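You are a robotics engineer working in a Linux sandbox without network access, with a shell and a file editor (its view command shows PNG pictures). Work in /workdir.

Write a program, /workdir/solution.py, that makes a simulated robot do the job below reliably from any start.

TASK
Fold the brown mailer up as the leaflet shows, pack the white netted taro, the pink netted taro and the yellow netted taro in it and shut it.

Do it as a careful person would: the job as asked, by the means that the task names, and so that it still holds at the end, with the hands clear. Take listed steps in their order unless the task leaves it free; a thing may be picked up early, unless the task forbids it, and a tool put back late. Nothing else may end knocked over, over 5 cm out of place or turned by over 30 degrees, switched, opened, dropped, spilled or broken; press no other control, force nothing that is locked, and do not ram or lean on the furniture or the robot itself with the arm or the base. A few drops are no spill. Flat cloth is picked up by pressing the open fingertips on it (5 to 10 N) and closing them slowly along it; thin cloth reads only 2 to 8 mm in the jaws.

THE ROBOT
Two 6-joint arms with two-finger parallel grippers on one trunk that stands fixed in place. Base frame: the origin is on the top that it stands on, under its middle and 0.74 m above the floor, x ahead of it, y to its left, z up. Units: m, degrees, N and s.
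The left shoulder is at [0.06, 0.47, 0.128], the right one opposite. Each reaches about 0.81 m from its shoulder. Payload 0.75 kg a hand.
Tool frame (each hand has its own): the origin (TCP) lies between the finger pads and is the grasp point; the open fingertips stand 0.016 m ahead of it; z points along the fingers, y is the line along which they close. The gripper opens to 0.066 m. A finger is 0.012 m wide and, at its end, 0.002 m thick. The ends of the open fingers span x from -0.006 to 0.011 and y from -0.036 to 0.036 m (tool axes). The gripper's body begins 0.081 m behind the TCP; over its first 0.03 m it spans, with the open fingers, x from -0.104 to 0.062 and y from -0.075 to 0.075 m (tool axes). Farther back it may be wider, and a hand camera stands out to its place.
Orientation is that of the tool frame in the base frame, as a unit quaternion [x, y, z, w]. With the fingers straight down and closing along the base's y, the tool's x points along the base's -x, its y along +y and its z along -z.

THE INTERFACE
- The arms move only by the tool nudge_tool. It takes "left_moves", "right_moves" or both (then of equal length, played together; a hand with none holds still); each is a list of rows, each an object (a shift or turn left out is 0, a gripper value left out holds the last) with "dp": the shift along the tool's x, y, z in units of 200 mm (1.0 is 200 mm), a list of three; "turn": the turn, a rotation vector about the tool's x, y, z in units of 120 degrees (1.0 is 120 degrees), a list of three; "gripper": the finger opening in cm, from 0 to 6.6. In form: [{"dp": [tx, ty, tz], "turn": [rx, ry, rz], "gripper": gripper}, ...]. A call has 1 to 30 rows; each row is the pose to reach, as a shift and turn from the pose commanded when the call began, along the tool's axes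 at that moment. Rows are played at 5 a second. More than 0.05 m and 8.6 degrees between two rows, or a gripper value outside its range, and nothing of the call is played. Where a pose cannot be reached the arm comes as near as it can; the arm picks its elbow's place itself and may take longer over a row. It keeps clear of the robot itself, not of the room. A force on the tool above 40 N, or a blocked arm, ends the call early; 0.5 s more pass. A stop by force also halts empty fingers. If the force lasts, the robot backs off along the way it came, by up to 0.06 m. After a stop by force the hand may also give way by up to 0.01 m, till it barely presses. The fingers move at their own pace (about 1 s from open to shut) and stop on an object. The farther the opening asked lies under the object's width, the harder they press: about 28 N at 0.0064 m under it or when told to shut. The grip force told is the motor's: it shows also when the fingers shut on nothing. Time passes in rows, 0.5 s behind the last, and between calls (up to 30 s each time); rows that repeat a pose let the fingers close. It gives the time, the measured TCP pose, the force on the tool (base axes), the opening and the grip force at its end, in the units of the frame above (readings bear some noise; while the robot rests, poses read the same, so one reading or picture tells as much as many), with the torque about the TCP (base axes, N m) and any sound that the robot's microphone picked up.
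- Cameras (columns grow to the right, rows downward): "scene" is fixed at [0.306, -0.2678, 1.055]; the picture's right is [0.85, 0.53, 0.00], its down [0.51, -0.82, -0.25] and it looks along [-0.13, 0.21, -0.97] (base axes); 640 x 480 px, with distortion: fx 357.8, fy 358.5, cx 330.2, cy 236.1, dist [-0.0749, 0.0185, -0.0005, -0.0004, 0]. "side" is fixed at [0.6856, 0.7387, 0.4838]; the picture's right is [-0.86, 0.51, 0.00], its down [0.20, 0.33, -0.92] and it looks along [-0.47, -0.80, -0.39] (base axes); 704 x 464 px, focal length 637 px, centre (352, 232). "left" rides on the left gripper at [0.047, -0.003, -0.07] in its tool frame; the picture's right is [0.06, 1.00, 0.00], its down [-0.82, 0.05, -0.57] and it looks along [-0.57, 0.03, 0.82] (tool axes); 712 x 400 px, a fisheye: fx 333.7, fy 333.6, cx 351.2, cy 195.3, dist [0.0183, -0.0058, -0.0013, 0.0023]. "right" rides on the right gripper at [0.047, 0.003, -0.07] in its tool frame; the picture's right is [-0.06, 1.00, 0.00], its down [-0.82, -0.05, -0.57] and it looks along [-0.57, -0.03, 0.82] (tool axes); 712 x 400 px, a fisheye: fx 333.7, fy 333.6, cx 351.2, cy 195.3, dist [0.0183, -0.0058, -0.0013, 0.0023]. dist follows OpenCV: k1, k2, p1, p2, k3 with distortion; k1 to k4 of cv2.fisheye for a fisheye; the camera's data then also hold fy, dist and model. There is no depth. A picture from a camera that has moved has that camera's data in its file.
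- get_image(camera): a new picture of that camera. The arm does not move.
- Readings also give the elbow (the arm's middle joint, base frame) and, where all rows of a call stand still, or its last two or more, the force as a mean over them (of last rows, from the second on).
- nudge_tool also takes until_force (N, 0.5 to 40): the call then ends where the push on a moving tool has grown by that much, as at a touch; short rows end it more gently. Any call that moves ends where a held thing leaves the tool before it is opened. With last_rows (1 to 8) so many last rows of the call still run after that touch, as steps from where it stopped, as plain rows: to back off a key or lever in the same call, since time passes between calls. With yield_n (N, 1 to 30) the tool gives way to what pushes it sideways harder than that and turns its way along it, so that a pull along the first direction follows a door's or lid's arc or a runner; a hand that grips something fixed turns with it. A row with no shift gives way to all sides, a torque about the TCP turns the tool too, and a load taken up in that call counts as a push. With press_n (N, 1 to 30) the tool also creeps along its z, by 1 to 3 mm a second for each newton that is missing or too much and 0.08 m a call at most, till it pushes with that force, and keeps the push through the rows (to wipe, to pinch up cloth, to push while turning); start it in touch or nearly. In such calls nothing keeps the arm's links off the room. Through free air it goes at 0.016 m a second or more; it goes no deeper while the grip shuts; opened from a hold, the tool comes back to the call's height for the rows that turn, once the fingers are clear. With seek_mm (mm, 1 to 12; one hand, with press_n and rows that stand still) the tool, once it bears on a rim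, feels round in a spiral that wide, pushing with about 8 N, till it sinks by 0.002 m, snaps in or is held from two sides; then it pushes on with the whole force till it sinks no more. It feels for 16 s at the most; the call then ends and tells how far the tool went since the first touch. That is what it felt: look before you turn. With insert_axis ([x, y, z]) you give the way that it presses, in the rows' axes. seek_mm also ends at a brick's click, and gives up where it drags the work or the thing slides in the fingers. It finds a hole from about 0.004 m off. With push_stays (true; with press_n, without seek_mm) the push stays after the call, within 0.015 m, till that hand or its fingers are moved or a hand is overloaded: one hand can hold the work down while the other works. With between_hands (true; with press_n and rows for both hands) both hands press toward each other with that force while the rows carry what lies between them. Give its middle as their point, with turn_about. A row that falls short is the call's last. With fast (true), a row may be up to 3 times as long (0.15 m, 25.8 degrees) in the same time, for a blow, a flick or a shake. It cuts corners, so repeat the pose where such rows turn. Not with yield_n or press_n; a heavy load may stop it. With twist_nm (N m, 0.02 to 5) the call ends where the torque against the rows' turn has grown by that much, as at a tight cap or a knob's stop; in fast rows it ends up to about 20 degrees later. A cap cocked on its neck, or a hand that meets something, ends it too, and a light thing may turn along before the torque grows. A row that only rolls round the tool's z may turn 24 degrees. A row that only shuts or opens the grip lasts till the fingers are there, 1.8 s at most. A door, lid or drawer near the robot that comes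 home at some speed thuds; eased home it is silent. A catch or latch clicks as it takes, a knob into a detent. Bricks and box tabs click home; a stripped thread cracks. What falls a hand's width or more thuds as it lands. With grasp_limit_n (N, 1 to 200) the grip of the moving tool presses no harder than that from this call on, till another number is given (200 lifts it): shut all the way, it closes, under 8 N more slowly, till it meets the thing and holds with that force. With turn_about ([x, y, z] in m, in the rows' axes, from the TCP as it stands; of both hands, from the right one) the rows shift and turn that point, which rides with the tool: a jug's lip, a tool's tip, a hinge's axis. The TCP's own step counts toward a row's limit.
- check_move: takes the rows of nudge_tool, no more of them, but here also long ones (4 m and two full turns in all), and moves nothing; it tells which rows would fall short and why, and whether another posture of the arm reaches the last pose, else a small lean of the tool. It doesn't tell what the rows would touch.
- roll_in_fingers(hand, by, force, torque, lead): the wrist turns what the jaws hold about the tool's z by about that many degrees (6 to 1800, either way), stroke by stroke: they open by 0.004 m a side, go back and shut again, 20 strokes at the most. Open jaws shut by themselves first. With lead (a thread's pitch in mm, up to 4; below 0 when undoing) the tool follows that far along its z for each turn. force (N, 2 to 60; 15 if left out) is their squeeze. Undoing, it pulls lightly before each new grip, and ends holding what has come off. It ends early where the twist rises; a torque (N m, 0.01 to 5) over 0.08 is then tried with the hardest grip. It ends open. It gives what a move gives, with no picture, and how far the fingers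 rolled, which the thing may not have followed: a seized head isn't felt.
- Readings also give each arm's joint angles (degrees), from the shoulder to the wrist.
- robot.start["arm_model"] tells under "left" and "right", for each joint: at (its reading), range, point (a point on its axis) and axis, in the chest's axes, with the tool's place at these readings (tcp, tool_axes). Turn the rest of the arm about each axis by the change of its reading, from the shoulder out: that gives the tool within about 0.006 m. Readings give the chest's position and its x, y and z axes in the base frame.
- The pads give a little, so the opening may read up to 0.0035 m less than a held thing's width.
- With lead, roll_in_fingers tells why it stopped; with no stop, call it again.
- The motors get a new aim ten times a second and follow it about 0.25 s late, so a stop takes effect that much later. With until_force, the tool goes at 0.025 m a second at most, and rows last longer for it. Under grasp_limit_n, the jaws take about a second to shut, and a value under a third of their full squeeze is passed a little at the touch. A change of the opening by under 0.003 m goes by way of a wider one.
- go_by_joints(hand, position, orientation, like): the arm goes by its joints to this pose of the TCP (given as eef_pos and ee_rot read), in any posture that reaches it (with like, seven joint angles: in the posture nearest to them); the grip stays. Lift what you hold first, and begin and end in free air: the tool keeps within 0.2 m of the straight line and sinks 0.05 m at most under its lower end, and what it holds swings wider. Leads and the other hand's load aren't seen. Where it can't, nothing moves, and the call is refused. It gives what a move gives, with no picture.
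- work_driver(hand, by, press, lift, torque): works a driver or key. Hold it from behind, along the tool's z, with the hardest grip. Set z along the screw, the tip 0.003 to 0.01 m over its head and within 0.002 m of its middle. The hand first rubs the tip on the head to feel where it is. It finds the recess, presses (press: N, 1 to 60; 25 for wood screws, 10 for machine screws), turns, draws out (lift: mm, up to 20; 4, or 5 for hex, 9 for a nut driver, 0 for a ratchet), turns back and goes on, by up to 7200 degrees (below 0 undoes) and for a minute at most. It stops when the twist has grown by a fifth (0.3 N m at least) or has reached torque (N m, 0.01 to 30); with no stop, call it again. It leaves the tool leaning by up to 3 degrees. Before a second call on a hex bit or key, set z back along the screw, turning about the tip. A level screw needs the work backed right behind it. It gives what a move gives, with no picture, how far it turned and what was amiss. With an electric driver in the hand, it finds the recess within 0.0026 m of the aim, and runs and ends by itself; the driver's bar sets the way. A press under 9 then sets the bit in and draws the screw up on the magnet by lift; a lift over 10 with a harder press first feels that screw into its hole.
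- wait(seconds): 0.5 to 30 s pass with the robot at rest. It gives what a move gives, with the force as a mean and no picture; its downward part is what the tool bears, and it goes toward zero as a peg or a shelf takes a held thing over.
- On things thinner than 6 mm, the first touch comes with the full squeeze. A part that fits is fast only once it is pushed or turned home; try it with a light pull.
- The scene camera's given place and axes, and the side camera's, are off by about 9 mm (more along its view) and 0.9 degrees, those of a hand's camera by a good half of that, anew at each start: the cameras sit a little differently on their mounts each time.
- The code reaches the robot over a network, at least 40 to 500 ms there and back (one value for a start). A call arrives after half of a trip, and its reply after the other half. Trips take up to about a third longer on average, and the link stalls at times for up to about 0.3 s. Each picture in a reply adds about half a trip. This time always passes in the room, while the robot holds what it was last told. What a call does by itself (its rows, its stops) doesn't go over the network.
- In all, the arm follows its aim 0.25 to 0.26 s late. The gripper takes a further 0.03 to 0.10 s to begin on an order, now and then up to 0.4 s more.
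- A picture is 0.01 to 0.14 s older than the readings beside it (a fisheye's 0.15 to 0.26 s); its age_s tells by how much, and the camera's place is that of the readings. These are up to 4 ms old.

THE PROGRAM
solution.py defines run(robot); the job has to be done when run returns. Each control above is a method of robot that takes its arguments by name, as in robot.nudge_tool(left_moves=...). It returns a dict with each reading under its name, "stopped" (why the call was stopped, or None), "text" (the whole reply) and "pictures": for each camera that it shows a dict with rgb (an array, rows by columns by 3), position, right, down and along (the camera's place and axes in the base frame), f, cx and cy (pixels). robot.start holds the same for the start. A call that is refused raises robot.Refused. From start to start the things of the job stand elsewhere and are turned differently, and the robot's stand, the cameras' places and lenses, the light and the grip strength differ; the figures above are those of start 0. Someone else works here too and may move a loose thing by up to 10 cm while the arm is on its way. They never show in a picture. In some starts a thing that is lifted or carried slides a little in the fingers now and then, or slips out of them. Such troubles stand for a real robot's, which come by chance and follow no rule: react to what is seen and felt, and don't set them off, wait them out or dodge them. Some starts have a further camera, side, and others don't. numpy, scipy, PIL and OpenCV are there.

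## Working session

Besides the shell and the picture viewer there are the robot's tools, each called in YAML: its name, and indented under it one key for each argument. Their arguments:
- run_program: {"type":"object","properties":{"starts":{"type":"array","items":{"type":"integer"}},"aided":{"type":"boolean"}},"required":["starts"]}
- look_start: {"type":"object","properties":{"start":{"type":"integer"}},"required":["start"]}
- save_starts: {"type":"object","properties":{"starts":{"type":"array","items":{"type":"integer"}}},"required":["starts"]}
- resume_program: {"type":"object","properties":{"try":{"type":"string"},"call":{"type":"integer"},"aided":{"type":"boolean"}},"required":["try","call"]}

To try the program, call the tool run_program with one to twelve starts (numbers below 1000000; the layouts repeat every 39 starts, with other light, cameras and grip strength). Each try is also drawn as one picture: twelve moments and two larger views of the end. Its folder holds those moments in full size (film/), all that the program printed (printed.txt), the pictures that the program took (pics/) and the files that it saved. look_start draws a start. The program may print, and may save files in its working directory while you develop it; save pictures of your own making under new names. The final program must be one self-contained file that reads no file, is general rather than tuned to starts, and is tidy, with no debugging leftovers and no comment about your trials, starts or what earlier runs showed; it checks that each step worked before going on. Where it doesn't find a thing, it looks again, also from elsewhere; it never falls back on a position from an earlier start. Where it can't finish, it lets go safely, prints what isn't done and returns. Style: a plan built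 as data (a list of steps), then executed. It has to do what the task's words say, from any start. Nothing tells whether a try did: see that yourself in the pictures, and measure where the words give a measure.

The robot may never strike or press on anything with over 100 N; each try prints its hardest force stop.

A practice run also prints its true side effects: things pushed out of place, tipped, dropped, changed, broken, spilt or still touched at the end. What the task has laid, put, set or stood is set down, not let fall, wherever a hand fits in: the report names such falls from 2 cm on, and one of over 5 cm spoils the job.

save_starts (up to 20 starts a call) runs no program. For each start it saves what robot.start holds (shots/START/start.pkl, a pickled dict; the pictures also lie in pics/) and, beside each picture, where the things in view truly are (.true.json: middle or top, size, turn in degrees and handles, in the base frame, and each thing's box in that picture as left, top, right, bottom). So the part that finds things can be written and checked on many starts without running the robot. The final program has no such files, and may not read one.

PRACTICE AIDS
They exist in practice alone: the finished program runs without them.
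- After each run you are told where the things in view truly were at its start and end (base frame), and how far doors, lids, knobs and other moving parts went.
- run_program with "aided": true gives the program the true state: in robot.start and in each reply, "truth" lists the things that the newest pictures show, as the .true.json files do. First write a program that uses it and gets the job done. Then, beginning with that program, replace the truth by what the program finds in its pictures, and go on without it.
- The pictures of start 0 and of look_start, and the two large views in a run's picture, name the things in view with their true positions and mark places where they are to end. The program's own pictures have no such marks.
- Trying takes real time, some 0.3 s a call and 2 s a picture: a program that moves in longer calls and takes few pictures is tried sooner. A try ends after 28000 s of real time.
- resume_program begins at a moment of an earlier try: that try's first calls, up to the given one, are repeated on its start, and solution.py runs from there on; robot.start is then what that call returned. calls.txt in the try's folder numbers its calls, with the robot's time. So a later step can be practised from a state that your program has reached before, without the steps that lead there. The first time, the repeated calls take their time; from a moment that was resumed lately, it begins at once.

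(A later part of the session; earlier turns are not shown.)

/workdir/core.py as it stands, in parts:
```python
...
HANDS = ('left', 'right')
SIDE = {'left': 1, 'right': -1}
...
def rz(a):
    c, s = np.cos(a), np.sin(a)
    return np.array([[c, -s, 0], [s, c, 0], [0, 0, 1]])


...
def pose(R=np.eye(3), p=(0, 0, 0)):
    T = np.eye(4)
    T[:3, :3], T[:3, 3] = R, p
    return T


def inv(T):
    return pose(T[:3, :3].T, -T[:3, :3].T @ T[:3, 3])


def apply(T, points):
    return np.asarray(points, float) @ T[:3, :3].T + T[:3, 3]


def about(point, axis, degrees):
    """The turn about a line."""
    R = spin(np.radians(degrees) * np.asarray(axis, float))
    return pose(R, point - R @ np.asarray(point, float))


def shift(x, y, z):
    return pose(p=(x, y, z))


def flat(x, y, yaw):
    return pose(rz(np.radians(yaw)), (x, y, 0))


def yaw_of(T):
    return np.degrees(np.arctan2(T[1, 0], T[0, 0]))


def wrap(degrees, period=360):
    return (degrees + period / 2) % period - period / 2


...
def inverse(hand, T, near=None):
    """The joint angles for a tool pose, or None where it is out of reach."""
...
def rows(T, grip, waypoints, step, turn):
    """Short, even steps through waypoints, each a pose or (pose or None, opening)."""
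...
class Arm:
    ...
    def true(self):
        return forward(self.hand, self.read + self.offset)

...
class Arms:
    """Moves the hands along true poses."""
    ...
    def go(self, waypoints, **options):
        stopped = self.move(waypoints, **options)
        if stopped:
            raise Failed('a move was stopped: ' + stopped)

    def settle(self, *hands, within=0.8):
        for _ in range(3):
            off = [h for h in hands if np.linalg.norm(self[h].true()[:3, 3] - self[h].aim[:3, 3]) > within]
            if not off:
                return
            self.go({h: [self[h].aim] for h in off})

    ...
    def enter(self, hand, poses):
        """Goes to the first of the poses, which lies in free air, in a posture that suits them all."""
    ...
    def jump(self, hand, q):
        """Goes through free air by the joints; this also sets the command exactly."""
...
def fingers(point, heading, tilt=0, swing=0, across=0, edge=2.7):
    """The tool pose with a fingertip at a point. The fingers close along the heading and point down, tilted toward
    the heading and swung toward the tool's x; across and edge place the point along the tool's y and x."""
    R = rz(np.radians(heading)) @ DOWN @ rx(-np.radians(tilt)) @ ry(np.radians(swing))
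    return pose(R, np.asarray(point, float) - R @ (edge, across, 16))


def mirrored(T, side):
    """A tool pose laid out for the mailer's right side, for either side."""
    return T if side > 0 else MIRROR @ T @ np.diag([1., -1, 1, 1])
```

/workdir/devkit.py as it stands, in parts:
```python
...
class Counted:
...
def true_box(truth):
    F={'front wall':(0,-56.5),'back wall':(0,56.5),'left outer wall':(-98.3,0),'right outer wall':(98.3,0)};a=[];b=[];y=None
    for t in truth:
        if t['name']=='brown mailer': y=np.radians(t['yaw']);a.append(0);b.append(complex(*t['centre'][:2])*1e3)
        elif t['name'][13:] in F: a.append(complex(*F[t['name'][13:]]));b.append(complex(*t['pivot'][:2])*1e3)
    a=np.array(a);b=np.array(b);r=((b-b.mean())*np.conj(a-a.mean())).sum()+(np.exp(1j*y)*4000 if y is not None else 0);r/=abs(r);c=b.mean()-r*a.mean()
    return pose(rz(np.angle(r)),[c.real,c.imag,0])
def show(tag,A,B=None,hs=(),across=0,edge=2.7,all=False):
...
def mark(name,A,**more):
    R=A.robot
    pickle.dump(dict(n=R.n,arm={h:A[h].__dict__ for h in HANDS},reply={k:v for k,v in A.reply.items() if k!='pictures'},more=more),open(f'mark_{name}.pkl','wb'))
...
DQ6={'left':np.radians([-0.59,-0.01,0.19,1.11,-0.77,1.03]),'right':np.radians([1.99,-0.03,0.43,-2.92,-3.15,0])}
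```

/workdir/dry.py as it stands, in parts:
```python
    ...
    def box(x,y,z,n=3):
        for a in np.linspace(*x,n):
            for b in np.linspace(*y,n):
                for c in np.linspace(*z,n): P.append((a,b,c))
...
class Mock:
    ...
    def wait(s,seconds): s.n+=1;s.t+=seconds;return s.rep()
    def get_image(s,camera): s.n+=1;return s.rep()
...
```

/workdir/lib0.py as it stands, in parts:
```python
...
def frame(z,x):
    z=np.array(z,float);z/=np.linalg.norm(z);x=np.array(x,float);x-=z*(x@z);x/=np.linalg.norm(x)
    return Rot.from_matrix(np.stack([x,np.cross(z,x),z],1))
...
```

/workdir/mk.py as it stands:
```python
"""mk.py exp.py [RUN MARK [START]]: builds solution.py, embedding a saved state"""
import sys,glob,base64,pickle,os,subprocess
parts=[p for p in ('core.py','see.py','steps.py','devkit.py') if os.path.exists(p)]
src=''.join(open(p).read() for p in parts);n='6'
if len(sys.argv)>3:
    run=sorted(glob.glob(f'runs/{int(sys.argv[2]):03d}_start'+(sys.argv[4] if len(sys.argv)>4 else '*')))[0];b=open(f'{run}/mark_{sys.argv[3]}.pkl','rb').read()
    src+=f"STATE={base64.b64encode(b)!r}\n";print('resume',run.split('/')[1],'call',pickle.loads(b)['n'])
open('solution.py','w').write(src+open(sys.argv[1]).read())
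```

```bash
cd /workdir && cat > steps.py <<'EOF'

# ---------------------------------------------------------------- the steps

def wall_turn(sign, angle):
    """Takes a pose laid out at the upright front (-1) or back (+1) wall to the wall's angle."""
    return about((0, 56.5 * sign, 1.5), (sign, 0, 0), angle - 90)


def span(a, b, step=5):
    return np.linspace(a, b, max(1, int(np.ceil(abs(b - a) / step))) + 1)[1:]


class Job:
    def __init__(self, robot, arms):
        self.robot, self.arms = robot, arms
        self.box = None

    def at(self, hand, T):
        """A tool pose laid out for the left hand at the mailer, for this hand in the base frame."""
        return self.box @ mirrored(T, SIDE[hand])

    def home(self, hand):
        return fingers((300, 330 * SIDE[hand], 200), 90)

    def park(self, *hands):
        for hand in hands:
            self.arms.enter(hand, [self.home(hand)])

    def drag(self, goal):
        arms = self.arms
        tip = lambda z: fingers((130, 0, z), 90, 0, 10)
        for hand in HANDS:
            arms.enter(hand, [self.at(hand, tip(120)), self.at(hand, tip(0))])
        arms.go({h: [(self.at(h, tip(14)), 8)] for h in HANDS})
        arms.settle(*HANDS)
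        for hand in HANDS:
            arms[hand].pressing = True
        arms.go({h: [self.at(h, tip(-1))] for h in HANDS}, step=5)
        turn, start = wrap(yaw_of(goal) - yaw_of(self.box)), self.box
        path = [pose(rz(np.radians(turn * k)) @ start[:3, :3], start[:3, 3] + (goal - start)[:3, 3] * k)
                for k in span(0, 1, 0.25)]
        arms.go({h: [B @ mirrored(tip(-1), SIDE[h]) for B in path] for h in HANDS}, step=10, turn=3)
        self.box = goal
        arms.go({h: [shift(*(arms[h].aim - arms[h].true())[:2, 3], 0) @ arms[h].aim] for h in HANDS}, step=4)
        for hand in HANDS:
            arms[hand].pressing = False
        arms.go({h: [shift(0, 0, 15) @ arms[h].true(), self.at(h, tip(120))] for h in HANDS})
EOF
cat > e4.py <<'EOF'
def run(robot):
    R=Counted(robot);A=Arms(R);J=Job(R,A);J.box=true_box(R.truth)
    for h in HANDS:
        A[h].offset=DQ6[h];A.jump(h,inverse(h,J.home(h)))
    R.get_image(camera='scene')
    J.drag(flat(305,0,90));show('drag',A,J.box,HANDS);J.box=true_box(R.truth) if not DRY else J.box
    J.park(*HANDS);mark('dragged',A)
    a,b='right','left'
    W=lambda t:J.at(a,wall_turn(-1,t)@fingers((80,-56.5,42),-90,0,-53))
    W0=shift(0,0,-10)@W(20)
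    way=[shift(0,0,100)@W(60)@shift(0,0,-60),W0@shift(0,0,-75),W0]
    A.enter(a,way+[W(t) for t in span(20,137,20)])
    A.go({a:[(way[1],50),W0]});A.settle(a)
    A.go({a:[(W(20),16)]},step=3);A.go({a:[(None,0)]});show('shut',A,J.box,[a])
    A.go({a:[W(t) for t in span(20,136)]});R.wait(seconds=12);show('held',A,J.box,[a])
    A.go({a:[W(t) for t in span(136,80)]});show('back',A,J.box,[a]);mark('front',A,box=J.box)
    roll=J.box@about((-98,0,0),(0,-1,0),7)@inv(J.box)
    A.go({a:[roll@W(80)]},turn=2);show('roll',A,J.box,[a],all=True)
    for t in R.truth:
        if 'handles' in t: print(t['name'][13:],np.round(apply(inv(J.box),np.array(t['handles'][0])*1e3)),end='; ')
    print()
    E=lambda wall,ear,s=15,low=0:J.at(b,wall_turn(1,wall)@about((95,56.5,0),(0,0,-1),ear)@fingers((95+s,56.5-low,44.5),-90,0,-62))
    E0=E(0,45,15,33)
    to=lambda u,z:shift(*(J.box[:3,:3]@(u-105.6,0,z-12)))@E0
    A.enter(b,[to(170,120),to(170,7),to(136,7),E(0,45),E(60,0),E(100,0),E(136,0)])
    A.go({b:[(to(170,30),66),to(165,8)]});A.settle(b);A.go({b:[to(136,8)]},step=10);show('under',A,J.box,[b],33,all=True)
    R.get_image(camera='left')
    A.go({a:[W(80)]},turn=2);show('down',A)
    A.go({b:[to(128,16),E0]},step=6);show('raised',A,J.box,[b],33)
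    A.go({b:[(E(0,45),8)]},step=5);A.go({b:[(None,0)]});show('pinched',A,J.box,[b])
    R.get_image(camera='side');R.get_image(camera='scene')
    A.go({a:[(None,50)]});A.go({a:[W(80)@shift(0,0,-90)]});J.park(a);show('free',A);mark('ear',A,box=J.box)
    for w0,w1 in ((0,30),(30,60),(60,90),(90,136)):
        A.go({b:[E(t,max(0,45-t*0.75)) for t in span(w0,w1)]});show(f'w{w1}',A,J.box,[b])
    R.wait(seconds=12);R.get_image(camera='side');R.get_image(camera='scene')
    A.go({b:[E(t,0) for t in span(136,80)]});A.go({b:[(None,40)]});A.go({b:[E(80,0)@shift(0,0,-70)]});J.park(b);show('done',A,all=True)
    mark('walls',A,box=J.box)
EOF
echo "DRY=False" >> devkit.py; python mk.py e4.py; python dry.py 6 -v 2>&1 | tail -45
```

```text
jump left [-29. -15.  18.  -1.  87. -31.]
jump right [ 28. -15.  18.   3.  90.  30.]
4 {'left': [-58, 4, 14, -7, 65, -144]} 341 201
5 {'right': [57, -1, 19, 8, 65, 151]} 172 201
6 {'left': [-58, 13, 24, -9, 46, -141], 'right': [57, 9, 30, 10, 45, 148]} 172 95
7 {'left': [-58, 15, 25, -10, 43, -140], 'right': [57, 11, 31, 10, 43, 147]} 172 80
8 {'left': [-50, 18, 19, -10, 46, -136], 'right': [49, 18, 19, 12, 48, 135]} 172 80
9 {'left': [-50, 18, 19, -10, 46, -136], 'right': [49, 18, 19, 12, 48, 135]} 172 80
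10 {'left': [-50, 8, 9, -8, 67, -139], 'right': [49, 8, 8, 10, 69, 138]} 172 95
11 {'left': [-29, -15, 18, -1, 87, -31]} 184 208
12 {'right': [28, -15, 18, 3, 90, 30]} 384 208
jump right [  21.   20.    0. -116.  -74.  109.]
!! call 14: hands 442 mm apart, body -45 mm over table
14 {'right': [23, 57, -17, -103, -87, 123]} 442 -45
!! call 15: hands 454 mm apart, body -38 mm over table
15 {'right': [23, 55, -16, -103, -87, 124]} 454 -38
!! call 16: hands 461 mm apart, body -20 mm over table
16 {'right': [23, 55, -16, -103, -87, 124]} 461 -20
!! call 17: hands 390 mm apart, body -13 mm over table
17 {'right': [49, 19, 45, -12, -37, -45]} 390 -13
19 {'right': [32, 25, 18, -102, -45, 74]} 390 23
20 {'right': [29, 26, 21, -92, -50, 62]} 398 30
Traceback (most recent call last):
  File "/workdir/dry.py", line 70, in <module>
    with contextlib.redirect_stdout(io.StringIO() if '-p' not in sys.argv else sys.stdout): G['run'](m)
                                                                                            ~~~~~~~~^^^
  File "solution.py", line 433, in run
    A.enter(b,[to(170,120),to(170,7),to(136,7),E(0,45),E(60,0),E(100,0),E(136,0)])
    ~~~~~~~^^^^^^^^^^^^^^^^^^^^^^^^^^^^^^^^^^^^^^^^^^^^^^^^^^^^^^^^^^^^^^^^^^^^^^^
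  File "solution.py", line 285, in enter
    raise Failed(f'the {hand} arm cannot follow the move from {np.round(poses[0][:3, 3])}')
Failed: the left arm cannot follow the move from [196. 156. 153.]
```

```bash
cd /workdir && cat >> devkit.py <<'EOF'
def qs(hand,poses):
    import sys
    q=None
    for T,_ in [(poses[0],0)]+rows(poses[0],0,poses,20,4):
        q=inverse(hand,T,q)
        if q is None or any(np.allclose(T,P,atol=1e-6) for P in poses): print('  qs',np.round(T[:3,3]),None if q is None else np.round(np.degrees(q)),file=sys.stderr)
EOF
sed -i 's/^    A.enter(b,\(.*\))$/    qs(b,\1);A.enter(b,\1)/' e4.py; python mk.py e4.py; python dry.py 6 2>&1 | grep qs | head
```

```text
  qs [196. 156. 153.] [-78. -24.  54.  60.  22.  41.]
  qs [196. 156. 153.] [-78. -24.  54.  60.  22.  41.]
  qs [196. 156.  40.] [-78.  -1.  63. 136.  28. -40.]
  qs [196. 122.  40.] [-79.   3.  57. 130.  27. -36.]
  qs [196. 115.  21.] [-80.   9.  56. 135.  30. -42.]
  qs [222. 123.  47.] [ -56.   10.   61.  203.   49. -155.]
  qs [258. 123.  54.] [ -39.   13.   47.  255.   50. -224.]
  qs [287. 123.  38.] [ -30.   28.   33.  272.   69. -261.]
    qs(b,[to(170,120),to(170,7),to(136,7),E(0,45),E(60,0),E(100,0),E(136,0)]);A.enter(b,[to(170,120),to(170,7),to(136,7),E(0,45),E(60,0),E(100,0),E(136,0)])
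```

```bash
cd /workdir && sed -i 's/to(170,120),to(170,7)/shift(0,0,80)@E(25,30)@shift(0,0,-60),to(170,30),to(170,7)/g' e4.py; python mk.py e4.py; python dry.py 6 -v 2>&1 | sed -n '21,60p'
```

```text
19 {'right': [32, 25, 18, -102, -45, 74]} 390 23
20 {'right': [29, 26, 21, -92, -50, 62]} 398 30
  qs [192. 165. 152.] [-61. -28.  57. -52.  12. 137.]
  qs [192. 165. 152.] [-61. -28.  57. -52.  12. 137.]
  qs [196. 156.  63.] [-78.  -7.  62. -55. -23. 152.]
  qs [196. 156.  40.] [-78.  -1.  63. -44. -28. 140.]
  qs [196. 122.  40.] [-79.   3.  57. -50. -27. 144.]
  qs [196. 115.  21.] [-80.   9.  56. -45. -30. 138.]
  qs [222. 123.  47.] [-56.  10.  61.  23. -49.  25.]
  qs [258. 123.  54.] [-39.  13.  47.  75. -50. -44.]
  qs [287. 123.  38.] [-30.  28.  33.  92. -69. -81.]
Traceback (most recent call last):
  File "/workdir/dry.py", line 70, in <module>
    with contextlib.redirect_stdout(io.StringIO() if '-p' not in sys.argv else sys.stdout): G['run'](m)
                                                                                            ~~~~~~~~^^^
  File "solution.py", line 439, in run
    qs(b,[shift(0,0,80)@E(25,30)@shift(0,0,-60),to(170,30),to(170,7),to(136,7),E(0,45),E(60,0),E(100,0),E(136,0)]);A.enter(b,[shift(0,0,80)@E(25,30)@shift(0,0,-60),to(170,30),to(170,7),to(136,7),E(0,45),E(60,0),E(100,0),E(136,0)])
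                                                                                                                   ~~~~~~~^^^^^^^^^^^^^^^^^^^^^^^^^^^^^^^^^^^^^^^^^^^^^^^^^^^^^^^^^^^^^^^^^^^^^^^^^^^^^^^^^^^^^^^^^^^^^^^^^^^^^^^^^^^^
  File "solution.py", line 285, in enter
    raise Failed(f'the {hand} arm cannot follow the move from {np.round(poses[0][:3, 3])}')
Failed: the left arm cannot follow the move from [192. 165. 152.]
```

```bash
cd /workdir && sed -i 's/shift(0,0,80)@E(25,30)@shift(0,0,-60)/shift(0,0,70)@E(10,10)@shift(0,0,-70)/g' e4.py; python mk.py e4.py; python dry.py 6 -v 2>&1 | sed -n '23,60p' | cut -c1-150
```

```text
  qs [167. 183. 102.] [-80.  -7.  79. 161.  59. -88.]
  qs [167. 183. 102.] [-80.  -7.  79. 161.  59. -88.]
  qs [196. 156.  63.] [-78.  -7.  62. 125.  23. -28.]
  qs [196. 156.  40.] [-78.  -1.  63. 136.  28. -40.]
  qs [196. 122.  40.] [-79.   3.  57. 130.  27. -36.]
  qs [196. 115.  21.] [-80.   9.  56. 135.  30. -42.]
  qs [222. 123.  47.] [ -56.   10.   61.  203.   49. -155.]
  qs [258. 123.  54.] [ -39.   13.   47.  255.   50. -224.]
  qs [287. 123.  38.] [ -30.   28.   33.  272.   69. -261.]
jump left [-80.  -7.  79. -20. -58.  91.]
22 {'left': [-77, -1, 62, -46, -27, 140]} 273 31
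23 {'left': [-79, 3, 56, -51, -26, 144]} 250 31
25 {'right': [32, 25, 18, -102, -45, 74]} 244 33
26 {'left': [-80, 6, 50, -58, -25, 150]} 222 35
27 {'left': [-79, 9, 55, -46, -29, 137]} 226 25
28 {'left': [-79, 9, 55, -46, -29, 137]} 258 25
31 {'right': [32, 25, 18, -102, -45, 74]} 244 41
32 {'right': [21, 14, 22, -111, -55, 78]} 269 58
jump right [ 28. -15.  18.   3.  90.  30.]
34 {'left': [-61, 7, 60, 17, -35, 61]} 450 29
35 {'left': [-55, 10, 61, 22, -48, 24]} 442 19
36 {'left': [-42, 10, 51, 64, -45, -30]} 427 21
37 {'left': [-30, 28, 33, 91, -68, -82]} 427 10
41 {'left': [-46, 9, 55, 51, -43, -13]} 427 13
42 {'left': [-46, 9, 55, 51, -43, -13]} 428 27
43 {'left': [-34, -5, 63, 70, -45, -24]} 446 38
jump left [-29. -15.  18.  -1.  87. -31.]
dry ok 44 calls 105 s
```

run_program:
  starts: [6]
  aided: true

```text
start 6: the program ran to its end; ended at 120 s after 53 calls; force stops 0; side effects: none; picture: runs/016_start6/film.png
truly, at the start (base frame, m): brown mailer middle [0.242, -0.009, 0.002], turned 87.0 degrees; white netted taro middle [0.17, -0.352, 0.017], turned 163.0 degrees; brown mailer inside top [0.238, -0.009, 0.003], turned 87.0 degrees; pink netted taro middle [0.031, -0.23, 0.017], turned 146.0 degrees; yellow netted taro middle [0.046, 0.275, 0.018], turned 176.0 degrees; brown mailer front wall middle [0.329, -0.014, 0.002], turned to 0.0 degrees (shut 90.0, open 0.0); brown mailer left front ear middle [0.321, -0.134, 0.002], turned to -0.0 degrees (shut 90.0, open 0.0); brown mailer right front ear middle [0.335, 0.105, 0.002], turned to -0.0 degrees (shut 90.0, open 0.0); brown mailer back wall middle [0.154, -0.004, 0.002], turned to -0.0 degrees (shut 90.0, open 0.0); brown mailer left outer wall middle [0.234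, -0.139, 0.002], turned to -0.0 degrees (shut 90.0, open 0.0); brown mailer right outer wall middle [0.249, 0.12, 0.002], turned to -0.0 degrees (shut 90.0, open 0.0); brown mailer left wall top middle [0.232, -0.174, 0.002], turned to 0.0 degrees (shut 90.0, open 0.0); brown mailer right wall top middle [0.251, 0.155, 0.002], turned to 0.0 degrees (shut 90.0, open 0.0); brown mailer left back ear middle [0.148, -0.124, 0.002], turned to 0.0 degrees (shut 90.0, open 0.0); brown mailer right back ear middle [0.162, 0.115, 0.002], turned to 0.0 degrees (shut 90.0, open 0.0); brown mailer left inner wall middle [0.23, -0.208, 0.002], turned to 0.0 degrees (shut 90.0, open 0.0)
truly, at the end (base frame, m): brown mailer middle [0.298, 0.002, 0.002], turned 92.0 degrees; white netted taro middle [0.17, -0.352, 0.017], turned 163.0 degrees; brown mailer inside top [0.294, 0.002, 0.003], turned 92.0 degrees; pink netted taro middle [0.031, -0.23, 0.017], turned 146.0 degrees; yellow netted taro middle [0.046, 0.275, 0.018], turned 176.0 degrees; brown mailer right inner wall middle [0.29, 0.201, 0.004], turned to 0.3 degrees (shut 90.0, open 0.0); brown mailer left inner wall middle [0.305, -0.197, 0.002], turned to -0.0 degrees (shut 90.0, open 0.0); brown mailer right wall top middle [0.292, 0.167, 0.002], turned to 1.1 degrees (shut 90.0, open 0.0); brown mailer left lid wing middle [0.193, -0.112, 0.105], turned to 1.1 degrees (shut 90.0, open 0.0); brown mailer right lid wing middle [0.185, 0.108, 0.105], turned to 0.2 degrees (shut 90.0, open 0.0); brown mailer left wall top middle [0.304, -0.162, 0.002], turned to 0.5 degrees (shut 90.0, open 0.0); brown mailer right front ear middle [0.355, 0.125, 0.031], turned to -1.1 degrees (shut 90.0, open 0.0); brown mailer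 right back ear middle [0.233, 0.119, 0.032], turned to 11.2 degrees (shut 90.0, open 0.0); brown mailer right outer wall middle [0.293, 0.132, 0.002], turned to 0.7 degrees (shut 90.0, open 0.0); brown mailer left back ear middle [0.237, -0.12, 0.03], turned to -1.4 degrees (shut 90.0, open 0.0); brown mailer left front ear middle [0.363, -0.115, 0.031], turned to 1.2 degrees (shut 90.0, open 0.0)
truly, parts that move: brown mailer front wall turns from 90 (shut) to 0 (open) degrees: 0 at the start, 0 to 137 on the way, 80.1 at the end; brown mailer left front ear turns from 90 (shut) to 0 (open) degrees: -0 at the start, -3.8 to 4.5 on the way, 1.2 at the end; brown mailer right front ear turns from 90 (shut) to 0 (open) degrees: -0 at the start, -3.2 to -0 on the way, -1.1 at the end; brown mailer back wall turns from 90 (shut) to 0 (open) degrees: -0 at the start, -1.9 to 133.8 on the way, 73.5 at the end; brown mailer left outer wall turns from 90 (shut) to 0 (open) degrees: -0 at the start, -0 to 2.4 on the way, 0.6 at the end; brown mailer right outer wall turns from 90 (shut) to 0 (open) degrees: -0 at the start, -4.1 to 2.5 on the way, 0.7 at the end; brown mailer left wall top turns from 90 (shut) to 0 (open) degrees: 0 at the start, 0 to 0.8 on the way, 0.5 at the end; brown mailer right wall top turns from 90 (shut) to 0 (open) degrees: 0 at the start, 0 to 3.4 on the way, 1.1 at the end
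[drag #13] box=[296 0 2 y89 t0] | l (130 0 120) e(-0.0 0.3 0.2) F(0 -1 -4) g7 | r (-130 2 119) e(0.0 1.7 -1.0) F(-0 -1 -3) g8
[shut #22] box=[295 0 3 y89 t1] B=1.2 F=16.3 LFe=-2.2 | r (-81 -95 18) e(-0.8 -0.2 2.6) F(2 -4 -3) g2
[held #24] box=[297 1 2 y89 t0] B=0.0 F=137.0 LFe=-3.8 RFe=-3.2 | r (-83 -31 30) e(-2.6 -3.3 0.7) F(0 -2 4) g2
[back #25] box=[294 4 5 y90 t2] F=82.4 LBe=1.6 LFe=-1.1 Lo=2.0 Lw=1.2 RFe=-1.2 | r (-80 -60 42) e(0.2 3.1 0.6) F(-3 6 4) g2
[roll #26] box=[296 2 7 y89 t3] F=82.3 LBe=2.2 LFe=-1.2 Lo=2.4 Lt=0.8 Lw=1.7 RFe=-1.2 | r (-82 -63 43) e(2.7 0.8 0.0) F(4 -1 5) g2
left front ear [-138.  -61.   26.]; left inner wall [-220.   -1.    2.]; left back ear [-137.   82.    2.]; right front ear [141. -60.  39.]; right inner wall [224.   1.  18.]; left lid wing [-132.  186.    2.]; 
  qs [160. 185. 102.] [-82.  -8.  80. 160.  59. -88.]
  qs [160. 185. 102.] [-82.  -8.  80. 160.  59. -88.]
  qs [189. 157.  63.] [-79.  -8.  63. 124.  23. -28.]
  qs [189. 157.  40.] [-79.  -2.  64. 136.  28. -40.]
  qs [188. 123.  40.] [-81.   3.  57. 130.  27. -36.]
  qs [188. 116.  21.] [-81.   8.  56. 135.  30. -42.]
  qs [215. 124.  47.] [ -57.   10.   62.  203.   49. -155.]
  qs [250. 123.  54.] [ -39.   13.   48.  255.   50. -223.]
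  qs [279. 123.  38.] [ -31.   28.   34.  272.   69. -260.]
[under #32] box=[296 -2 6 y91 t2] F=81.8 LFe=0.0 Lo=2.4 Lt=0.8 RBe=7.6 | l (89 99 55) e(-0.4 -0.8 0.3) F(8 1 1) g66
[down #34] box=[297 -3 5 y91 t4] F=85.3 LFe=3.2 Lo=0.9 RBe=9.4
[raised #35] box=[296 -4 3 y92 t1] F=83.3 LFe=4.5 RBe=36.6 | l (58 98 59) e(-0.6 -1.1 0.1) F(6 -0 0) g66
[pinched #37] box=[295 1 3 y90 t1] B=-1.9 LFe=2.5 RBe=44.8 lid=0.9 | l (106 99 12) e(0.5 -0.1 0.2) F(-1 -2 1) g2
[free #42] box=[295 2 3 y90 t0] F=81.3
[w30 #43] box=[295 -2 6 y89 t5] B=11.6 RBe=27.1 lid=-16.1 tuck=-2.4 | l (107 93 29) e(-1.4 2.3 0.7) F(-3 1 1) g4
[w60 #44] box=[311 7 5 y95 t4] B=38.0 F=80.3 RBe=11.7 lid=-49.7 tuck=-3.2 | l (108 79 40) e(-2.2 1.2 1.2) F(-2 1 4) g6
[w90 #45] box=[314 10 3 y98 t2] B=85.4 RBe=7.9 lid=-22.6 tuck=-1.2 | l (110 52 46) e(0.5 -4.1 1.4) F(3 4 3) g2
[w136 #46] box=[314 6 3 y98 t1] B=133.1 RBe=5.7 Ro=-4.1 Rt=3.4 | l (110 25 34) e(0.1 -0.3 2.8) F(4 6 10) g2
[done #53] box=[298 2 2 y92 t0] LBe=-1.4 LFe=1.2 Lw=1.1 RBe=11.2 RFe=-1.1 Ro=0.7 Rt=1.1
```

```bash
cd /workdir && ls && cat core.py
```

```text
cal1.py
core.py
dev.py
devkit.py
dry.py
e1.py
e2.py
e3.py
e4.py
f.txt
fing.py
fing2.py
fit0.pkl
fit0.py
fr1.py
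geo0.py
kin0.py
lib0.py
lib1.py
mk.py
mo.py
mos.py
pics
runs
shots
solution.py
start0
steps.py
v
import re

import cv2
import numpy as np
from scipy.spatial.transform import Rotation

# ---------------------------------------------------------------- geometry (mm, 4x4 poses)

HANDS = ('left', 'right')
SIDE = {'left': 1, 'right': -1}
OTHER = {'left': 'right', 'right': 'left'}


class Failed(Exception):
    """A step did not work."""


def sind(a):
    return np.sin(np.radians(a))


def cosd(a):
    return np.cos(np.radians(a))


def rx(a):
    c, s = np.cos(a), np.sin(a)
    return np.array([[1, 0, 0], [0, c, -s], [0, s, c]])


def ry(a):
    c, s = np.cos(a), np.sin(a)
    return np.array([[c, 0, s], [0, 1, 0], [-s, 0, c]])


def rz(a):
    c, s = np.cos(a), np.sin(a)
    return np.array([[c, -s, 0], [s, c, 0], [0, 0, 1]])


def spin(v):
    return cv2.Rodrigues(np.asarray(v, float).reshape(3, 1))[0]


def rotvec(R):
    return Rotation.from_matrix(R).as_rotvec()


def pose(R=np.eye(3), p=(0, 0, 0)):
    T = np.eye(4)
    T[:3, :3], T[:3, 3] = R, p
    return T


def inv(T):
    return pose(T[:3, :3].T, -T[:3, :3].T @ T[:3, 3])


def apply(T, points):
    return np.asarray(points, float) @ T[:3, :3].T + T[:3, 3]


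def about(point, axis, degrees):
    """The turn about a line."""
    R = spin(np.radians(degrees) * np.asarray(axis, float))
    return pose(R, point - R @ np.asarray(point, float))


def shift(x, y, z):
    return pose(p=(x, y, z))


def flat(x, y, yaw):
    return pose(rz(np.radians(yaw)), (x, y, 0))


def yaw_of(T):
    return np.degrees(np.arctan2(T[1, 0], T[0, 0]))


def wrap(degrees, period=360):
    return (degrees + period / 2) % period - period / 2


# ---------------------------------------------------------------- the arms

UPPER_ARM, FOREARM, HAND = np.array([59.55, 0, 300]), 300., 199.7
TOOL = np.array([[0, 0, 1], [0, 1, 0], [-1, 0, 0.]])
LIMITS = np.radians([[-175, 175], [-104, 70], [-88, 88], [-175, 175], [-105, 126], [-175, 175]])
OPEN = 66.


def shoulder(hand):
    return np.array([60, 470 * SIDE[hand], 128.])


def forward(hand, q):
    R = rz(q[0]) @ ry(q[1])
    elbow = shoulder(hand) + R @ UPPER_ARM
    R = R @ ry(q[2])
    wrist = elbow + R[:, 0] * FOREARM
    R = R @ rx(q[3]) @ ry(q[4]) @ rx(q[5]) @ TOOL
    return pose(R, wrist + R[:, 2] * HAND)


def inverse(hand, T, near=None):
    """The joint angles for a tool pose, or None where it is out of reach."""
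    w = T[:3, 3] - T[:3, 2] * HAND - shoulder(hand)
    d, upper = np.linalg.norm(w), np.linalg.norm(UPPER_ARM)
    if not 60 < d < upper + FOREARM - 1:
        return None
    waist, rise = np.arctan2(w[1], w[0]), np.arctan2(w[2], np.hypot(w[0], w[1]))
    b = np.arctan2(UPPER_ARM[2], UPPER_ARM[0]) - rise - np.arccos((upper**2 + d*d - FOREARM**2) / (2*upper*d))
    c = -rise + np.arccos((FOREARM**2 + d*d - upper**2) / (2*FOREARM*d))
    M = (rz(waist) @ ry(c)).T @ T[:3, :3] @ TOOL.T
    pitch, roll, twist = np.arccos(np.clip(M[0, 0], -1, 1)), np.arctan2(M[1, 0], -M[2, 0]), np.arctan2(M[0, 1], M[0, 2])
    ways = [np.array([waist, b, c - b, roll, pitch, twist]),
            np.array([waist, b, c - b, roll + np.pi, -pitch, twist + np.pi])]
    if near is None:
        return ways[0]
    for q in ways:
        q[3::2] += 2*np.pi * np.round((near[3::2] - q[3::2]) / (2*np.pi))
    return min(ways, key=lambda q: np.abs(q - near).sum())


def joints(hand, reply):
    """The motors' angles in a reply, refined by the more finely read tool position."""
    q = np.radians(np.array(reply[hand + '_joint angles'], float)[[0, 1, 3, 4, 5, 6]])
    q[2] -= np.pi / 2
    if hand == 'left':
        q[[0, 3, 5]] *= -1
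    p = forward(hand, q)[:3, 3]
    J = np.array([(forward(hand, q + 1e-5 * e)[:3, 3] - p) / 1e-5 for e in np.eye(6)]).T
    miss = np.array(reply[hand + '_eef_pos']) * 1e3 - p
    return q + J.T @ np.linalg.solve(J @ J.T + 3600 * np.eye(3), miss)


def rows(T, grip, waypoints, step, turn):
    """Short, even steps through waypoints, each a pose or (pose or None, opening)."""
    out = []
    for w in waypoints:
        W, goal = w if isinstance(w, tuple) else (w, grip)
        W = T if W is None else W
        rv, d = rotvec(T[:3, :3].T @ W[:3, :3]), W[:3, 3] - T[:3, 3]
        n = max(1, int(np.ceil(max(np.linalg.norm(d) / step, np.degrees(np.linalg.norm(rv)) / turn) - 1e-6)))
        out += [(pose(T[:3, :3] @ spin(rv * i / n), T[:3, 3] + d * i / n), grip + (goal - grip) * i / n)
                for i in range(1, n + 1)]
        T, grip = W, goal
    return out


class Arm:
    """One arm: its calibration, its aim, and a model of the play that friction leaves in its joints."""

    def __init__(self, hand, reply):
        self.hand = hand
        self.offset = np.zeros(6)       # true angle minus read angle
        self.sag = np.zeros(6)          # read angle minus commanded angle, without friction
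        self.way = np.zeros(6)          # side of its play on which each joint lies, -1 to 1
        self.read = joints(hand, reply)
        self.grip = min(OPEN, reply[hand + '_opening'] * 1e3)
        self.pressing = False
        self.halt()

    def halt(self):
        """The command is now the measured pose."""
        self.sent = self.read.copy()
        self.aim = self.true()

    def true(self):
        return forward(self.hand, self.read + self.offset)

    def play(self, q):
        outward = forward(self.hand, q)[:2, 2] @ (np.cos(q[0]), np.sin(q[0]))
        elbow = (ry(q[1]) @ UPPER_ARM)[0]
        return 0.92 * np.radians([0.3, max(0.3, 0.48 + 0.0016 * elbow), 0.43 + 0.2 * outward, 0.22, 0.08, 0.33])

    def commands(self, path):
        """For true poses, the joint commands that lead there and the sides of the play that they take up."""
        out, way, sent = [], self.way.copy(), self.sent
        at = inverse(self.hand, self.aim, self.read) - self.offset if self.pressing else self.read.copy()
        for T, grip in path:
            q = inverse(self.hand, T, at + self.offset)
            if q is None:
                raise Failed(f'the {self.hand} arm cannot reach {np.round(T[:3, 3])}')
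            q = q - self.offset
            moves = np.abs(q - at) > np.radians(0.07)
            way = np.where(moves, np.sign(q - at), way)
            at = np.where(moves, q, at)
            sent = np.where(moves, q - self.sag + self.play(q) * way, sent)
            if (sent < LIMITS[:, 0]).any() or (sent > LIMITS[:, 1]).any():
                raise Failed(f'the {self.hand} arm meets a joint limit {np.round(np.degrees(sent))}')
            out.append((T, grip, sent, way))
        return out

    def observe(self, reply, learn):
        before, self.read = self.read, joints(self.hand, reply)
        if learn and not self.pressing:
            lag, play = self.read - self.sent, self.play(self.read)
            moved = np.abs(self.read - before) > np.radians(0.1)
            self.sag = np.where(moved, lag + play * self.way, np.clip(self.sag, lag - play, lag + play))


class Arms:
    """Moves the hands along true poses."""

    def __init__(self, robot):
        self.robot, self.reply = robot, robot.start
        self.arm = {h: Arm(h, robot.start) for h in HANDS}

    def __getitem__(self, hand):
        return self.arm[hand]

    def force(self, hand):
        return np.array(self.reply[hand + '_ft_force'])

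    def opening(self, hand):
        return self.reply[hand + '_opening'] * 1e3

    def move(self, waypoints, step=30, turn=5.5, rest=0, carrying=False, **options):
        """waypoints: for each hand a list of poses or of (pose, opening). Returns why it was stopped, or None."""
        paths = {h: rows(self[h].aim, self[h].grip, w, step, turn) for h, w in waypoints.items()}
        n = max(map(len, paths.values())) + rest
        paths = {h: p + p[-1:] * (n - len(p)) for h, p in paths.items()}
        for h, p in paths.items():
            self[h].commands(p)
        first = 0
        while first < n:
            plans, moves = {h: self[h].commands(p[first:first + 30]) for h, p in paths.items()}, {}
            for h, plan in plans.items():
                back = inv(forward(h, self[h].sent))
                steps = [(back @ forward(h, sent), grip) for _, grip, sent, _ in plan]
                moves[h + '_moves'] = [{'dp': (D[:3, 3] / 200).tolist(),
                                        'turn': (np.degrees(rotvec(D[:3, :3])) / 120).tolist(),
                                        'gripper': float(np.clip(grip / 10, 0, 6.6))} for D, grip in steps]
            self.reply = self.robot.nudge_tool(**moves, **options)
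            stopped = self.reply['stopped'] or next((k for k in self.reply if 'out of reach' in k), None)
            for h, plan in plans.items():
                self[h].aim, self[h].grip, self[h].sent, self[h].way = plan[-1]
            for h in HANDS:
                self[h].observe(self.reply, h in plans and not stopped)
                if stopped:
                    self[h].halt()
            if stopped and (carrying or 'left the tool' not in stopped):
                return stopped
            row = re.search(r'row (\d+)', stopped or '')
            first += min(int(row[1]), max(1, n - first - 1)) if row else 30
        return None

    def go(self, waypoints, **options):
        stopped = self.move(waypoints, **options)
        if stopped:
            raise Failed('a move was stopped: ' + stopped)

    def settle(self, *hands, within=0.8):
        for _ in range(3):
            off = [h for h in hands if np.linalg.norm(self[h].true()[:3, 3] - self[h].aim[:3, 3]) > within]
            if not off:
                return
            self.go({h: [self[h].aim] for h in off})

    def postures(self, hand, poses):
        """The postures at the first pose from which the arm can follow all the poses, as (margin, joints)."""
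        first, out = inverse(hand, poses[0]), []
        if first is None:
            return out
        for start in (first, first * (1, 1, 1, 1, -1, 1) - np.pi * np.sign(first) * (0, 0, 0, 1, 0, 1)):
            q, margin = start, np.pi
            for T, _ in rows(poses[0], 0, poses, 20, 4):
                before, q = q, inverse(hand, T, q)
                if q is None:
                    return out
                margin = min(margin, (q - LIMITS[:, 0]).min(), (LIMITS[:, 1] - q).min(), 0.6 - np.abs(q - before).max())
            out.append((np.degrees(margin), start))
        return out

    def enter(self, hand, poses):
        """Goes to the first of the poses, which lies in free air, in a posture that suits them all."""
        arm = self[hand]
        ways = self.postures(hand, [arm.aim] + poses)
        if any(margin > 6 and np.abs(q - arm.read).max() < 1 for margin, q in ways):
            return self.go({hand: poses[:1]}, step=38, turn=6.5)
        margin, q = max(self.postures(hand, poses), key=lambda way: way[0], default=(0, None))
        if margin < 3:
            raise Failed(f'the {hand} arm cannot follow the move from {np.round(poses[0][:3, 3])}')
        self.jump(hand, q)

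    def jump(self, hand, q):
        """Goes through free air by the joints; this also sets the command exactly."""
        arm, T = self[hand], forward(hand, q)
        q = q - arm.offset
        M, like = forward(hand, q), q.copy()
        if hand == 'left':
            like[[0, 3, 5]] *= -1
        like = np.insert(np.degrees(like) + (0, 0, 90, 0, 0, 0), 2, 0)
        self.reply = self.robot.go_by_joints(hand=hand, position=(M[:3, 3] / 1e3).tolist(), like=like.tolist(),
                                             orientation=Rotation.from_matrix(M[:3, :3]).as_quat().tolist())
        arm.way, arm.sent, arm.aim = np.sign(q - arm.read), q, T
        arm.observe(self.reply, not self.reply['stopped'])
        if self.reply['stopped']:
            arm.halt()


DOWN = np.array([[0, 1, 0], [1, 0, 0], [0, 0, -1.]])
MIRROR = np.diag([-1., 1, 1, 1])


def fingers(point, heading, tilt=0, swing=0, across=0, edge=2.7):
    """The tool pose with a fingertip at a point. The fingers close along the heading and point down, tilted toward
    the heading and swung toward the tool's x; across and edge place the point along the tool's y and x."""
    R = rz(np.radians(heading)) @ DOWN @ rx(-np.radians(tilt)) @ ry(np.radians(swing))
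    return pose(R, np.asarray(point, float) - R @ (edge, across, 16))


def mirrored(T, side):
    """A tool pose laid out for the mailer's right side, for either side."""
    return T if side > 0 else MIRROR @ T @ np.diag([1., -1, 1, 1])
```

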